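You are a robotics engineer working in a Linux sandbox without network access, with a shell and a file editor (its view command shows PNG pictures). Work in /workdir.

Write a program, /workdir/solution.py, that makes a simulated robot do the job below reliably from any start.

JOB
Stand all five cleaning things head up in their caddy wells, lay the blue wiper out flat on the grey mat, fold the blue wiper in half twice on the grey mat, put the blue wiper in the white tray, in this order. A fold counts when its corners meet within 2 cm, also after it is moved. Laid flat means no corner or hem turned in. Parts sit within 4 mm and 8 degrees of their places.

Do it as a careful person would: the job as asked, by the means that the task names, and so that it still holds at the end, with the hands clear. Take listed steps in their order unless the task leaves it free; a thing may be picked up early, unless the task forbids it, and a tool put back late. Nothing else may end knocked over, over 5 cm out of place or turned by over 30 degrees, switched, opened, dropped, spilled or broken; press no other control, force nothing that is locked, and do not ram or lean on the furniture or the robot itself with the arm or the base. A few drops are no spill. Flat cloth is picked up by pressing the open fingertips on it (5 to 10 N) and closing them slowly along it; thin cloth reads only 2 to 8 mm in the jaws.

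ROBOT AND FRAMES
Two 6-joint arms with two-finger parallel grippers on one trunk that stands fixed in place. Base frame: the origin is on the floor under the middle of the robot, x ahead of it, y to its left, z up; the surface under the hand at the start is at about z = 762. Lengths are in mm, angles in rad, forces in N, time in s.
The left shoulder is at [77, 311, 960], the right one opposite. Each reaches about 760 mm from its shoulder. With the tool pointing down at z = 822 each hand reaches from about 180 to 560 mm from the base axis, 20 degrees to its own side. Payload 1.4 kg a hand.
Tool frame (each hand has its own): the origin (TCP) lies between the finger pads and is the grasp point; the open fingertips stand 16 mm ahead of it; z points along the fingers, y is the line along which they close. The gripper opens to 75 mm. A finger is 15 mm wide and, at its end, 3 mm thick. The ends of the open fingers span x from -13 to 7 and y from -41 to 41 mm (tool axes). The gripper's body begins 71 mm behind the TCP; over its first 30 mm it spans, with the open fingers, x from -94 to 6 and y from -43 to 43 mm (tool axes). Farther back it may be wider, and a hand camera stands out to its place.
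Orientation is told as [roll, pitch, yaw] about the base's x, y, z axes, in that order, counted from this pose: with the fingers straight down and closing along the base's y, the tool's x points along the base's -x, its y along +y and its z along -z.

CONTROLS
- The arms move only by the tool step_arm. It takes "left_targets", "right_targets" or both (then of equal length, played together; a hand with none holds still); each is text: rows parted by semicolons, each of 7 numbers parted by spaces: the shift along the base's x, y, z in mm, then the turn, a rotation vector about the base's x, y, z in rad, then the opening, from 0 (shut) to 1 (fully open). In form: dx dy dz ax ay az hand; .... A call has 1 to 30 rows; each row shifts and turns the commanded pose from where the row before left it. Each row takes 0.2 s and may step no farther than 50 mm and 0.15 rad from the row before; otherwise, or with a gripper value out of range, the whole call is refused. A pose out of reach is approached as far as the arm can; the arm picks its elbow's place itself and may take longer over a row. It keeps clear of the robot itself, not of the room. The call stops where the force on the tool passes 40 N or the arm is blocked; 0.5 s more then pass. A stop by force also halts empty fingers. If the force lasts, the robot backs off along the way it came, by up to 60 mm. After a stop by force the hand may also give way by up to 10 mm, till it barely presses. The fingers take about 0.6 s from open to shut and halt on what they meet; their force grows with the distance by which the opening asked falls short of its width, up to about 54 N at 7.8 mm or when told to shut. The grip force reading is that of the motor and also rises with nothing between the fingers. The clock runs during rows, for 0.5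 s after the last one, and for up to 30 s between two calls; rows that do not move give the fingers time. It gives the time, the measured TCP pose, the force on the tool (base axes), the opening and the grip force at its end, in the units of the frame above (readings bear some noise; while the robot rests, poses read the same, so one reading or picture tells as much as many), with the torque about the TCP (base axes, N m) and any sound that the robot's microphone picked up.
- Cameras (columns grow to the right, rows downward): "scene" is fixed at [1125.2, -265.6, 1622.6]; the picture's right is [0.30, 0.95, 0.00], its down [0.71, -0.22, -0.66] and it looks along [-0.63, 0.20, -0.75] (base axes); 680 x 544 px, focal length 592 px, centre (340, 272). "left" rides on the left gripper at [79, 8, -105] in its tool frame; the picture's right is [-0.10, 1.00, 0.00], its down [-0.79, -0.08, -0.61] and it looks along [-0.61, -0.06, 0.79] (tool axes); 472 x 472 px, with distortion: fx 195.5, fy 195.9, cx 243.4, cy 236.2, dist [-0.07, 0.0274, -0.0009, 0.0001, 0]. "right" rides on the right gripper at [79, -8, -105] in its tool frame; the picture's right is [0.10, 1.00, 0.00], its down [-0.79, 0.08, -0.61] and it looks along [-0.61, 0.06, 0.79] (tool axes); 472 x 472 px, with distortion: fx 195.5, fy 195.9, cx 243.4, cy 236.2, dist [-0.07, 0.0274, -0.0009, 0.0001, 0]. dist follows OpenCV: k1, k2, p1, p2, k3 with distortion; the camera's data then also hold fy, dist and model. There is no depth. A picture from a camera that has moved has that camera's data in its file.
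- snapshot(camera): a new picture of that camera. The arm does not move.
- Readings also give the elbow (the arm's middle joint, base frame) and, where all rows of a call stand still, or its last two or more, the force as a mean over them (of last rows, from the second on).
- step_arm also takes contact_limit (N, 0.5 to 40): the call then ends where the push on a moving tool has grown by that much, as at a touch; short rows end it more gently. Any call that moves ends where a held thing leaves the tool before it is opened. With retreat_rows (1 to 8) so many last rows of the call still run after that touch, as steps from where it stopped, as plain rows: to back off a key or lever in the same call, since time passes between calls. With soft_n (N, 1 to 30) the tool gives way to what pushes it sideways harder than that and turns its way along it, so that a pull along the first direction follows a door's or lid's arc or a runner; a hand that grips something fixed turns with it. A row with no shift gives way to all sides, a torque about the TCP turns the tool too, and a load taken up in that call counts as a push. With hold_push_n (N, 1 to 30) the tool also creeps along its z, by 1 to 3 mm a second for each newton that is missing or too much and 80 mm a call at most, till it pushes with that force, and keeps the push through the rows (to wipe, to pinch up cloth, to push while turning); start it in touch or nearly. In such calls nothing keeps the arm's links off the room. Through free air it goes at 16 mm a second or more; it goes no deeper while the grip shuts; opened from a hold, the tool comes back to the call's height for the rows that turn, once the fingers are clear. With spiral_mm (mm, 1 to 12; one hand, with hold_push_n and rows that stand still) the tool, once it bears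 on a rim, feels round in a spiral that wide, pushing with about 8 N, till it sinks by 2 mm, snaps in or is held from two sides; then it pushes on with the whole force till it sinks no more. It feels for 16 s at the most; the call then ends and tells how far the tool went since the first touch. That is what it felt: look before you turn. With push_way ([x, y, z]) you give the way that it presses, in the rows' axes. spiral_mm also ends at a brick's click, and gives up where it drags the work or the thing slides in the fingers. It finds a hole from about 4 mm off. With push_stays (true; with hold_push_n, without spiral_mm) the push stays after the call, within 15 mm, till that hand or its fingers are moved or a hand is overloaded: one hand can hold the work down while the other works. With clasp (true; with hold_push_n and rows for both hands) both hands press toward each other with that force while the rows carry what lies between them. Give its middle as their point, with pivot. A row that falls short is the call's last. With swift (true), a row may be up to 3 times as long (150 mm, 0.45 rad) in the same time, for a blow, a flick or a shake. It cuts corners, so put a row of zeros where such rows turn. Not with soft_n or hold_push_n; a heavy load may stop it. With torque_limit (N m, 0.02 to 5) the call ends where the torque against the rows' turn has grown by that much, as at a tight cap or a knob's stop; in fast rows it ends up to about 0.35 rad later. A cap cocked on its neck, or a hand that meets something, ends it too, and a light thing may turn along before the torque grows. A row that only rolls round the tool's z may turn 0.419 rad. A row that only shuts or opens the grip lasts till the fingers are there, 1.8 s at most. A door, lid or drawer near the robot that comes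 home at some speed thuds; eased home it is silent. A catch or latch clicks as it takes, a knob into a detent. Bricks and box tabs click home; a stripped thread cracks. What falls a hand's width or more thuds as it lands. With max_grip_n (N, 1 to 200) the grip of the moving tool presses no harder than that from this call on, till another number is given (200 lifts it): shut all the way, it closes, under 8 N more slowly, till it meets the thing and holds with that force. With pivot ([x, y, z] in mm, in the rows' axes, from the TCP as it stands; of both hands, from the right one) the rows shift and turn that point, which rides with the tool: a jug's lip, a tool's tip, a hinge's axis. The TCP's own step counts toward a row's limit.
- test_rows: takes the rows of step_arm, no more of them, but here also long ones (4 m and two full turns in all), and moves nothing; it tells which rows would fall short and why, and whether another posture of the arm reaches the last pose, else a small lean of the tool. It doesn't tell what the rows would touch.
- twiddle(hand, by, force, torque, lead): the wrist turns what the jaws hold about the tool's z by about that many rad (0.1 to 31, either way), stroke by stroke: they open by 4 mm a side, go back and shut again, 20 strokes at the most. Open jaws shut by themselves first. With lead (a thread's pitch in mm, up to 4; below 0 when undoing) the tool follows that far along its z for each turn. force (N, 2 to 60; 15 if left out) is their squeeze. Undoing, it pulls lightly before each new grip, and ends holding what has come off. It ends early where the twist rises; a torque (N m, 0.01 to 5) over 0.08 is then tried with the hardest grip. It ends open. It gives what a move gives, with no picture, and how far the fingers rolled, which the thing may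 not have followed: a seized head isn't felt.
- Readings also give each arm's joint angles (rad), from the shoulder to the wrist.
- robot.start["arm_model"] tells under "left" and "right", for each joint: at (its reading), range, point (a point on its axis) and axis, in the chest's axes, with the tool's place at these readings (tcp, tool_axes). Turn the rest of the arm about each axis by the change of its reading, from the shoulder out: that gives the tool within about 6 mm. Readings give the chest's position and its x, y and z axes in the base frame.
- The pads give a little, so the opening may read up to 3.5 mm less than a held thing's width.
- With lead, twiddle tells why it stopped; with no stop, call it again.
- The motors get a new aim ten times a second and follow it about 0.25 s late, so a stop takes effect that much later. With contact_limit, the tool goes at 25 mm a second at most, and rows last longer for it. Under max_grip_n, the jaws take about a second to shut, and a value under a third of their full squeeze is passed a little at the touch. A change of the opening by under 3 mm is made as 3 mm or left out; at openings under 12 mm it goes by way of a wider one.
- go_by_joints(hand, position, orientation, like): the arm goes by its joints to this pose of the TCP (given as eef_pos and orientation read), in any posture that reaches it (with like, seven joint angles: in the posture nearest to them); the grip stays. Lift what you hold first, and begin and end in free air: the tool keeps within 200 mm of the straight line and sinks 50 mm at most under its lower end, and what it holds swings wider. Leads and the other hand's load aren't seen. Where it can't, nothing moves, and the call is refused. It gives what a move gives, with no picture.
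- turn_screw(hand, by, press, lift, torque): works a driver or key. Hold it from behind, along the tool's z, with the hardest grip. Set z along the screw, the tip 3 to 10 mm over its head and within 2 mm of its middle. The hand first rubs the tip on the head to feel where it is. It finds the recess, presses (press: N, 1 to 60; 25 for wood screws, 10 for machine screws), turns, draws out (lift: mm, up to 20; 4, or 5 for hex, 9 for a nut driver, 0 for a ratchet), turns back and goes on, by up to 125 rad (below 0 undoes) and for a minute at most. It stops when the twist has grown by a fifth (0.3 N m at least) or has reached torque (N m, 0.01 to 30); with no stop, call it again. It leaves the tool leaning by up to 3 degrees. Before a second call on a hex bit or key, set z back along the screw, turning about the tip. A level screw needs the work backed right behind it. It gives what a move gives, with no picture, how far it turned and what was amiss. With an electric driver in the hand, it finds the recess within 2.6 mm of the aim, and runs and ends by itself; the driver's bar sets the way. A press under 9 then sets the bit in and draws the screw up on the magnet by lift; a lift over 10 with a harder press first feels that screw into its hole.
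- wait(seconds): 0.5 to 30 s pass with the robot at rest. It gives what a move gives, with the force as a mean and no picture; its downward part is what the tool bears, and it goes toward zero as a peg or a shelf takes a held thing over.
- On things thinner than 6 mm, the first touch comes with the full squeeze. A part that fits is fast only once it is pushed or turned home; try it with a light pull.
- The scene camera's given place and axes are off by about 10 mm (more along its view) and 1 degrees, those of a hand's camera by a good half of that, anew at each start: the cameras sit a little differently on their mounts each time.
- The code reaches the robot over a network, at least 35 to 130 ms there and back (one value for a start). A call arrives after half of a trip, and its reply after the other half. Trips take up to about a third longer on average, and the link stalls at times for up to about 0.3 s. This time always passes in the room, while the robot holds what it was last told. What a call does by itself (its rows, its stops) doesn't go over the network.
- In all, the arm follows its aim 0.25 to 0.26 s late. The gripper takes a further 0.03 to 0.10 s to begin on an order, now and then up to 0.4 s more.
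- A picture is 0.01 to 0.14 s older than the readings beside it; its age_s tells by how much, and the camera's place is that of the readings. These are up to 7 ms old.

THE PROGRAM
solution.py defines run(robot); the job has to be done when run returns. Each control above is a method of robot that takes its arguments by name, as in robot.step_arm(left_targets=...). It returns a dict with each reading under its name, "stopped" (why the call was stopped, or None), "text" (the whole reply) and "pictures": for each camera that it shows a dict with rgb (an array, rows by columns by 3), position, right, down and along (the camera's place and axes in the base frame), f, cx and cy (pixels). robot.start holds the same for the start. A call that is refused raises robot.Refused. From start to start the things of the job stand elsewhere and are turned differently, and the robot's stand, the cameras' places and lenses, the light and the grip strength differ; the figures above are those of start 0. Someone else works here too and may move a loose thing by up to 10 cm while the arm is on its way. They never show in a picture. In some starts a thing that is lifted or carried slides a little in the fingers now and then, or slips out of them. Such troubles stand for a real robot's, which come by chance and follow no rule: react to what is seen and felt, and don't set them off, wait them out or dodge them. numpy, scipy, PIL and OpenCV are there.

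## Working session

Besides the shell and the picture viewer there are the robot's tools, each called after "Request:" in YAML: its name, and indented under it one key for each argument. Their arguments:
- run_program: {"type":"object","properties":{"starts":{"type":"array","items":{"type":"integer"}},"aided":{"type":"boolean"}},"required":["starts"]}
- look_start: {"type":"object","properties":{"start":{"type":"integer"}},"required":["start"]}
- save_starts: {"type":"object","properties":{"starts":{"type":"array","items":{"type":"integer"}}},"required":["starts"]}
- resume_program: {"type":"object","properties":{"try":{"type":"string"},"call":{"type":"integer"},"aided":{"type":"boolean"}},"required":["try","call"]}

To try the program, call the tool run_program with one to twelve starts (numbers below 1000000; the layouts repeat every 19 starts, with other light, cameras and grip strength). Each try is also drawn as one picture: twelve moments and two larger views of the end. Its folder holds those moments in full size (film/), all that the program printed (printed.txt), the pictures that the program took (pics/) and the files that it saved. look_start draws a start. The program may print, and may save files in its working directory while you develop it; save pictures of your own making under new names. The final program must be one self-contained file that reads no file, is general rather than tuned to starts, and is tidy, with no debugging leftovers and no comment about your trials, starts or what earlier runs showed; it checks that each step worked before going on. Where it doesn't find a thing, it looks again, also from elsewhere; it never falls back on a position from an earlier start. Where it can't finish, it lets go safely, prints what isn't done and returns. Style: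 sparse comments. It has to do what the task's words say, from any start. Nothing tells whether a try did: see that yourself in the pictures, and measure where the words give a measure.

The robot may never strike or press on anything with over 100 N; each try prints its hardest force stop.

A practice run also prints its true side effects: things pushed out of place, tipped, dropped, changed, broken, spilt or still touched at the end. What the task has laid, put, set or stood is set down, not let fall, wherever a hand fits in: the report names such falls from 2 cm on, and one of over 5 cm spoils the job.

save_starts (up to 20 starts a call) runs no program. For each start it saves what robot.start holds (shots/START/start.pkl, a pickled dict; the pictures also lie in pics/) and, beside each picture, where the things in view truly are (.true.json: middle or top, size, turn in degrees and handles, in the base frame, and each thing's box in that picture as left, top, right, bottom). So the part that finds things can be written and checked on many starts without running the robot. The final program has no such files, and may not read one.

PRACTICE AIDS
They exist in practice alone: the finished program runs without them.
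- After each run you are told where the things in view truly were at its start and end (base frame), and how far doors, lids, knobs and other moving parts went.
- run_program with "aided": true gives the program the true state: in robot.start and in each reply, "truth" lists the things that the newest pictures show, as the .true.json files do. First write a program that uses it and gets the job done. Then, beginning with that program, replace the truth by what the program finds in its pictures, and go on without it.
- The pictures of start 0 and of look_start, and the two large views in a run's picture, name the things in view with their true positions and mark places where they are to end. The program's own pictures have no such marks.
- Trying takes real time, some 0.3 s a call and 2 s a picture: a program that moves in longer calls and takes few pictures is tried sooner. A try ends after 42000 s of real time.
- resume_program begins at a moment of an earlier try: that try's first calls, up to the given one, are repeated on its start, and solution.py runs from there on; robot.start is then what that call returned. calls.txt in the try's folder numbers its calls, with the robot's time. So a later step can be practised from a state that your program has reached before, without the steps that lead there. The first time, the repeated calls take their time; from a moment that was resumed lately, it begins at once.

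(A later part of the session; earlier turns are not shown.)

View /workdir/v/a.png

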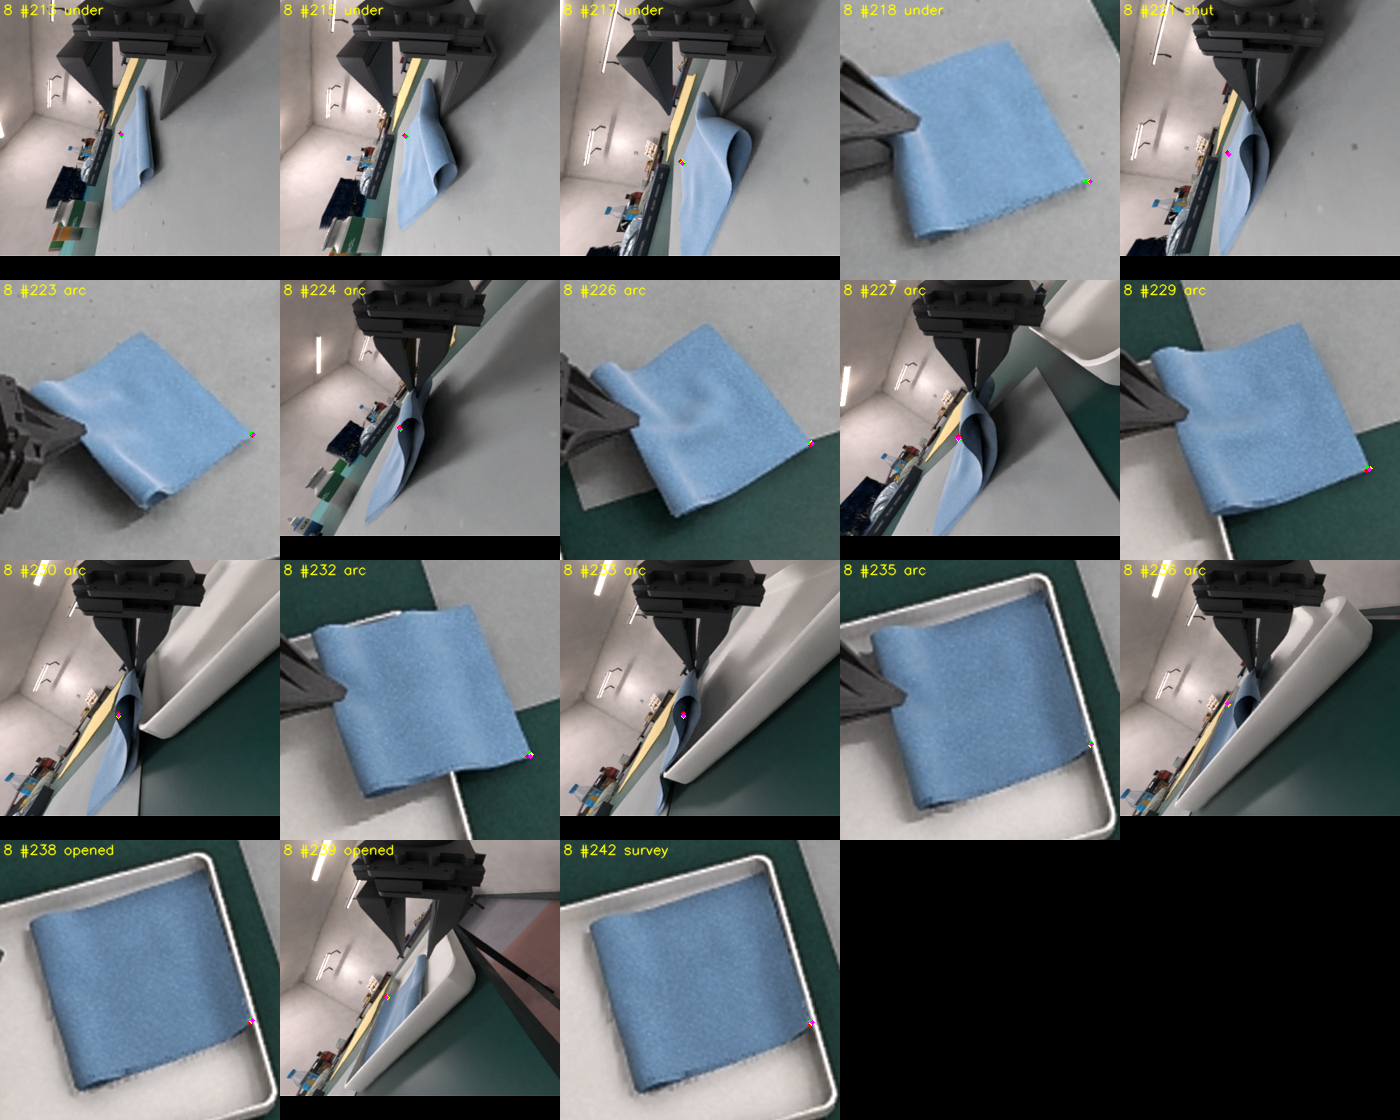

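```bash
cd /workdir && cat exp_r.py && cat src/folds.py && cat src/main.py
```

```text
def blade(tip, course, pitch, gap=0.0, flip=0*X):
    T = at_tip(tip, rot(flip) @ tool_pose((0,0,0), course-np.pi/2, np.pi/2-pitch, course)[:3,:3])
    return shifted(T, gap/2*T[:3,1])
def snap(rig,tag,*cams):
    STATE['tag']=tag
    for c in cams: rig.look(c)
def slide(F,f,ahead,way,legs,gap=40,enter=False):
    """legs: lists of (ahead, way, z, course, pitch)"""
    rig,arm=F.rig,F.right; b=bearing(ahead)
    P=lambda a,w,z,c,p,g=gap: blade(f+a*ahead+w*way+z*Z,b+c,p,g)
    lag=0*Z
    if enter: rig.travel(arm,shifted(P(*legs[0][0]),50*Z),gap/75); lag=F.lower({arm:P(*legs[0][0])})[arm]
    else: rig.play({arm:between(arm.aim,shifted(arm.aim,(gap/2-arm.opening*37.5)*arm.aim[:3,1]),4)},{arm:np.linspace(arm.opening,gap/75,5)[1:]})
    for leg in legs:
        if not rig.move({arm:[shifted(arm.pushing(P(*s),-1.2*Z),lag) for s in leg]},7,{arm:gap/75}): raise Trouble('stopped')
        miss=arm.tip-tip_of(P(*leg[-1]))
        snap(rig,'under','right'); log('NOTE under',miss,arm.force)
    snap(rig,'under','scene')
    F.holds[arm]=None; a,w,z,c,p=legs[-1][-1]
    rig.play({arm:between(arm.aim,P(a,w,z+15,c,p+.05,0),7)},{arm:np.linspace(arm.opening,0,8)[1:]})
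    rig.grip({arm:0.0}); snap(rig,'shut','right'); log('NOTE clamp',arm.gap)
def main(rig):
    F=Folder(rig); arm=rig.right; st=STATE['more'].get('st',0); left=rig.left
    if st<1:
        F.survey()
        STATE['end']=vec(405,20,MAT_TOP); STATE['keep']=1; F.lay_ridge(.5,-1)
        tip=vec(*tip_of(arm.aim)[:2],MAT_TOP+8)
        rig.play(F.route({left:shifted(left.aim,vec(0,45,7))},8),{left:.2}); F.withdraw(left); rig.park(left)
        snap(rig,'down','right')
        rig.move({arm:blade(tip,.35,.6)},10)
        rig.play({arm:between(arm.aim,blade(tip+4*X-2*Z,.45,.55,40),6)},{arm:np.linspace(0,40/75,7)[1:]})
        snap(rig,'opened','right'); checkpoint(rig,'half',st=1)
    if st<2:
        F.sheet=Sheet(rig.look('scene')); pairs(F,1); log(F.sheet.misfit(SIDE,SIDE/2))
        nr,fr,fl,nl=F.sheet.quad(); way=unit(fl-fr); ahead=np.cross(way,Z); log('quad',nr,fr,fl,nl,'tip',arm.tip-20*arm.pose[:3,1])
        slide(F,nr,ahead,way,[[(20,20,4,.8,.52),(21,18,3,1.15,.44)],[(55,18,3,1.15,.44)],[(85,18,3,1.15,.44)],[(88,25,4,1.15,.44)]],66)
        L=norm(fl-fr); b=bearing(ahead)
        P=lambda w,z,a: blade(nr+88*ahead+w*way+z*Z,b+1.15,.47,0,-a*ahead)
        for part in ([(42,42,.6),(75,58,1.2)],[(120,62,1.55),(170,62,1.55)],[(L-70,50,1.3),(L-32,22,1.1)]):
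            F.carry({arm:[P(*s) for s in part]},15); snap(rig,'arc','scene','right'); log('z axis',arm.pose[:3,2]*10)
        rig.play({arm: leaned(arm, between(arm.aim, shifted(arm.aim, 30 * way + 12 * Z), 5))}, {arm: np.linspace(0.15, 0.7, 5)})
        snap(rig,'opened','scene','right')
        F.withdraw(arm); F.folded(2); checkpoint(rig,'quarter',st=2)
    if st<3:
        F.survey(MAT_TOP+4); tray=rig.solids['tray'].pose
        nr,fr,fl,nl=F.sheet.quad(); way=unit(fl-fr); ahead=np.cross(way,Z); log('quad',nr,fr,fl,nl)
        slide(F,nr,ahead,way,[[(45,-18,2,1.25,.4)],[(48,-10,2,1.25,.4),(56,20,2,1.2,.38)],[(64,44,2,.9,.38)]],56,True)
        P=lambda tip,c,tilt: tilted(tip,heading(c),tilt,.62)
        t=level(arm.tip)+MAT_TOP*Z; c0=bearing(way); c=wrap(4*bearing(tray[:3,0]))/4; floor=vec(*tray[:2,3],TABLE+4)-10*heading(c); c+=np.pi/2; side=heading(c)
        gate=floor+185*side; c1=bearing(t-gate)
        for part in ([P(t+35*Z-15*way,c0,1.0),P(t*.7+gate*.3+35*Z,(c0+c1)/2,1.0)],[P(gate+40*Z,c+.15,1.0)],[P(floor+150*side+42*Z,c,1.0),P(floor+90*side+42*Z,c,1.0)],[P(floor+30*side+38*Z,c,1.05)],[P(floor-33*side+22*Z,c,1.05)]):
            log(rig.allows({arm:part}),why())
            rig.play(F.route({arm:part},16)); snap(rig,'arc','scene','right')
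        rig.play({arm:leaned(arm,between(arm.aim,shifted(arm.aim,-52*side+20*Z+20*np.cross(Z,side)),8))},{arm:.35}); snap(rig,'opened','scene','right')
        F.withdraw(arm); F.survey(TABLE+8); pairs(F,'tray')
def tilted(tip, way, tilt, lean, gap=0):
    """Jaws across a level hem, tilted to point `way` and leaned along the hem, with the lower finger at this point."""
    yaw = bearing(way) - np.pi / 2
    T = at_tip(tip, rot(tilt * np.cross(way, Z)) @ tool_pose((0, 0, 0), yaw, lean, yaw)[:3, :3])
    return shifted(T, gap / 2 * T[:3, 1])


class Folder(Wiper):
    """Folds the blue wiper and puts it away."""

    def __init__(self, rig):
        super().__init__(rig)
        self.stage = 0

    def folded(self, times):
        """Whether the wiper lies on the mat with the outline that so many folds give."""
        size, stray, blunt = self.survey(MAT_TOP + 2 * times).misfit(SIDE / times, SIDE / 2)
        pairs(self, times); log("NOTE misfit", round(size), round(stray), blunt.round(), self.on_mat())  #DBG
        return size < 21 and stray < 16 and blunt.max() < 18 and self.on_mat()

    def fold_once(self):
        """Lifts the wiper by its middle line and lays it down with the hems toward the robot."""
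        self.lay_ridge(0.5, 1)
        if not self.folded(1):
            raise Trouble("the first fold came out askew")

    def slide_under(self, edge, way, lean):
        """Slides the right hand's lower finger under a raised hem and clamps the hem flat."""
        rig, arm = self.rig, self.right
        low = lambda run, z: tilted(edge + run * way + z * Z, way, 1.2, lean, 56)
        rig.travel(arm, low(-25, 50), 56 / 75)
        lag = self.lower({arm: low(-20, 0)})[arm]
        STATE["tag"] = "before"; rig.look("right")  #DBG
        for runs in ((-16, -10, 4), (16,), (20,)):
            rig.move({arm: [shifted(arm.pushing(low(run, 3), -1.5 * Z), lag) for run in runs]}, 6)
            lag -= level(arm.tip - tip_of(low(runs[-1], 3)))
        STATE["tag"] = "under"; rig.look("right"); log("NOTE under", lean, arm.tip - tip_of(low(20, 3)), arm.force)  #DBG
        self.holds[arm] = None
        rig.play({arm: between(low(23, 3), tilted(edge + 28 * way + 22 * Z, way, 1.05, lean), 7)}, {arm: np.linspace(arm.opening, 0, 8)[1:]})
        rig.grip({arm: 0.0})
        STATE["tag"] = "shut"; rig.look("right"); log("NOTE clamp", arm.gap)  #DBG

    def fold_again(self):
        """Raises the right end of the strip in a ripple, takes it there and turns it over like a page."""
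        rig, arm = self.rig, self.right
        near_right, far_right, far_left, near_left = self.sheet.quad()
        way = unit(far_left + near_left - far_right - near_right)
        along = np.cross(way, Z)
        goal = self.sheet.edge_point(near_left + 63 * along, way)
        edge_of = lambda sheet: sheet.edge_point(near_right + 63 * along, -way)

        def arc(edge, lean):
            span = norm(goal - edge)
            steps = ((50, 55, 0.8), (95, 90, 0.5), (150, 100, 0.2), (span - 87, 80, 0), (span - 42, 45, 0))
            return [tilted(edge + run * unit(goal - edge) + z * Z, way, tilt, lean) for run, z, tilt in steps]

        def free(lean):
            lows = [tilted(edge_of(self.sheet) + run * way + 3 * Z, way, 1.2, lean, 56) for run in (-25, 20)]
            return rig.allows({arm: lows}, 3, gap=56) and rig.allows({arm: leaned(arm, arc(edge_of(self.sheet), lean))}, gap=45)

        lean = next(filter(free, (0.5, 0.65, 0.8, 0.35, 0.95)), None)
        if lean is None:
            raise Trouble("there is no room for the second fold")
        pinches, poses = self.approach(lambda sheet: {arm: Pinch(edge_of(sheet) + 12 * way, along, 70, force=9, rest=42)}, [arm], None)
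        self.gather(pinches, poses)
        rig.move({arm: poses[arm][0]}, 12)
        edge = pinches[arm].point - 12 * way
        self.slide_under(edge, way, lean)
        self.carry({arm: arc(edge, lean)}, 15)
        STATE["tag"] = "arc"; rig.look("scene"); log("NOTE z axis", arm.pose[:3, 2] * 10, arm.tip - goal)  #DBG
        rig.play({arm: leaned(arm, between(arm.aim, shifted(arm.aim, 20 * way + 10 * Z), 4))}, {arm: np.linspace(0.15, 0.6, 4)})
        self.withdraw(arm)
        if not self.folded(2):
            raise Trouble("the second fold came out askew")

    def put_away(self):
        """Pinches all four layers beside their corners, which keeps these together, and trails the packet into the tray."""
        rig, arm, tray = self.rig, self.right, locate_tray(self.rig)
        near_right, far_right, far_left, near_left = self.sheet.quad()
        way = unit(far_right + far_left - near_right - near_left)
        along, floor = np.cross(Z, way), vec(*tray[:2, 3], TABLE + 4)
        at = lambda tip, way, lean: at_tip(tip, tool_pose((0, 0, 0), bearing(way), lean, bearing(way))[:3, :3])

        def lay(turn, nearer):
            way = heading(wrap(4 * bearing(tray[:3, 0])) / 4 + turn)
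            end = floor + 35 * np.cross(Z, way) - (SIDE / 4 - 15 + nearer) * way
            return {arm: [arm.aim, *rise] + [at(end + back * way + z * Z, way, 0.3) for back, z in ((135, 185), (135, 135), (70, 100), (20, 45), (0, 10))]}

        pinch = lambda sheet, run, depth: {arm: Pinch(sheet.edge_point(near_left - run * along, -way) + depth * way + 3 * Z, along, 66, force=9, rest=38)}
        run = next((run for run in (58, 68) if self.choose(pinch(self.sheet, run - 6, 12), {arm: 0.0})), 78)
        for depth in (15, 21, 27):
            self.take(lambda sheet: pinch(sheet, run, depth), {arm: 0.0})
            if arm.gap > 4:
                break
            self.unpinch()
        else:
            raise Trouble("the fingers don't get all layers of the blue wiper")
        rise = [at(arm.tip + run * way + z * Z, way, lean) for run, z, lean in ((15, 40, 0.2), (70, 160, 0.4))]
        self.carry(self.first_allowed((lay(turn, nearer) for nearer in (0, 8, 16) for turn in (0, -0.2, 0.2)), True, 2), 15, True)
        STATE["tag"] = "arc"; rig.look("scene")  #DBG
        self.unpinch()
        ring = self.survey(TABLE + 8).ring
        pairs(self, "tray"); log("NOTE in tray", apply(inv(tray), ring)[:, :2].min(0), apply(inv(tray), ring)[:, :2].max(0))  #DBG
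        if np.abs(apply(inv(tray), ring)[:, :2]).max() > 118:
            raise Trouble("the blue wiper isn't in the tray")

    def finish(self):
        """Goes through the stages; one that fails is tried again, or all of them if the folds have come apart."""
        stages, setbacks = (self.spread, self.fold_once, self.fold_again, self.put_away), 0
        if self.stage: self.survey(MAT_TOP + 2 * self.stage - 2)  #DBG
        while self.stage < len(stages):
            checkpoint(self.rig, "stage%d" % self.stage, stage=self.stage)  #DBG
            try:
                stages[self.stage]()
                self.stage += 1
            except Trouble as trouble:  #DBG
                log("TROUBLE SETBACK", trouble, why())  #DBG
                """  #DBG
            except Trouble:
                """  #DBG
                self.let_go()
                setbacks += 1
                if setbacks > STATE.get("setbacks", 2) or not self.stage: raise  #DBG
                if setbacks > 6 or not self.stage:
                    raise
                if self.stage < 2 or not self.folded(self.stage - 1):
                    self.stage = 0
def prepare(rig):
    """Finds the mat and the tray, and measures both arms against the mat."""
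    if not rig.find_mat():
        rig.park()
        if not rig.find_mat():
            raise Trouble("the grey mat isn't in sight")
    rig.park(rig.left)
    for arm in (rig.right, rig.left):
        rig.calibrate(arm)
        e = arm.error; log(arm.side, len(arm.sightings), len(arm.tips), np.degrees(e[:6]), e[6:9], np.degrees(e[9:12]), e[12:15], np.degrees(e[15:18]))  #DBG
        rig.park(arm)
    locate_tray(rig)
    checkpoint(rig, "cal")  #DBG


def work(rig, undone):
    """Does the job, striking each step off the list once the pictures show it done."""
    if not RESUME: prepare(rig)  #DBG
    if "stage" not in STATE.get("more", {}): left = Stower(rig).stow_all(); log("LEFT", left); seats(rig)  #DBG
    else: left = []  #DBG
    """  #DBG
    prepare(rig)
    left = Stower(rig).stow_all()
    """  #DBG
    if left:
        raise Trouble("not in the caddy: " + ", ".join(left))
    del undone[0]
    folder = Folder(rig)
    folder.__dict__.update(STATE.get("more", {}))  #DBG
    try:
        folder.finish()
    finally:
        del undone[:folder.stage]


def run(robot):
    undone = ["standing the cleaning things in their wells", "laying the blue wiper out flat", "the first fold",
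              "the second fold", "putting the blue wiper in the tray"]
    rig, STATE["more"] = restore(robot) if RESUME else (Rig(Spy(robot)), {})  #DBG
    """  #DBG
    rig = Rig(robot)
    """  #DBG
    try:
        work(rig, undone)
    except (Trouble, robot.Refused) as trouble:
        print(f"Stopped: {trouble}.")
        log("TROUBLE END", trouble, why())  #DBG
        with suppress(Trouble, robot.Refused):
            rig.park()
    except Exception: import traceback; log(traceback.format_exc()[-700:]); print("EXCEPTION")  #DBG
    log("NOTE END", len(undone)); dump(rig)  #DBG
    print("Not done: " + "; ".join(undone) + "." if undone else "The job is done.")
```

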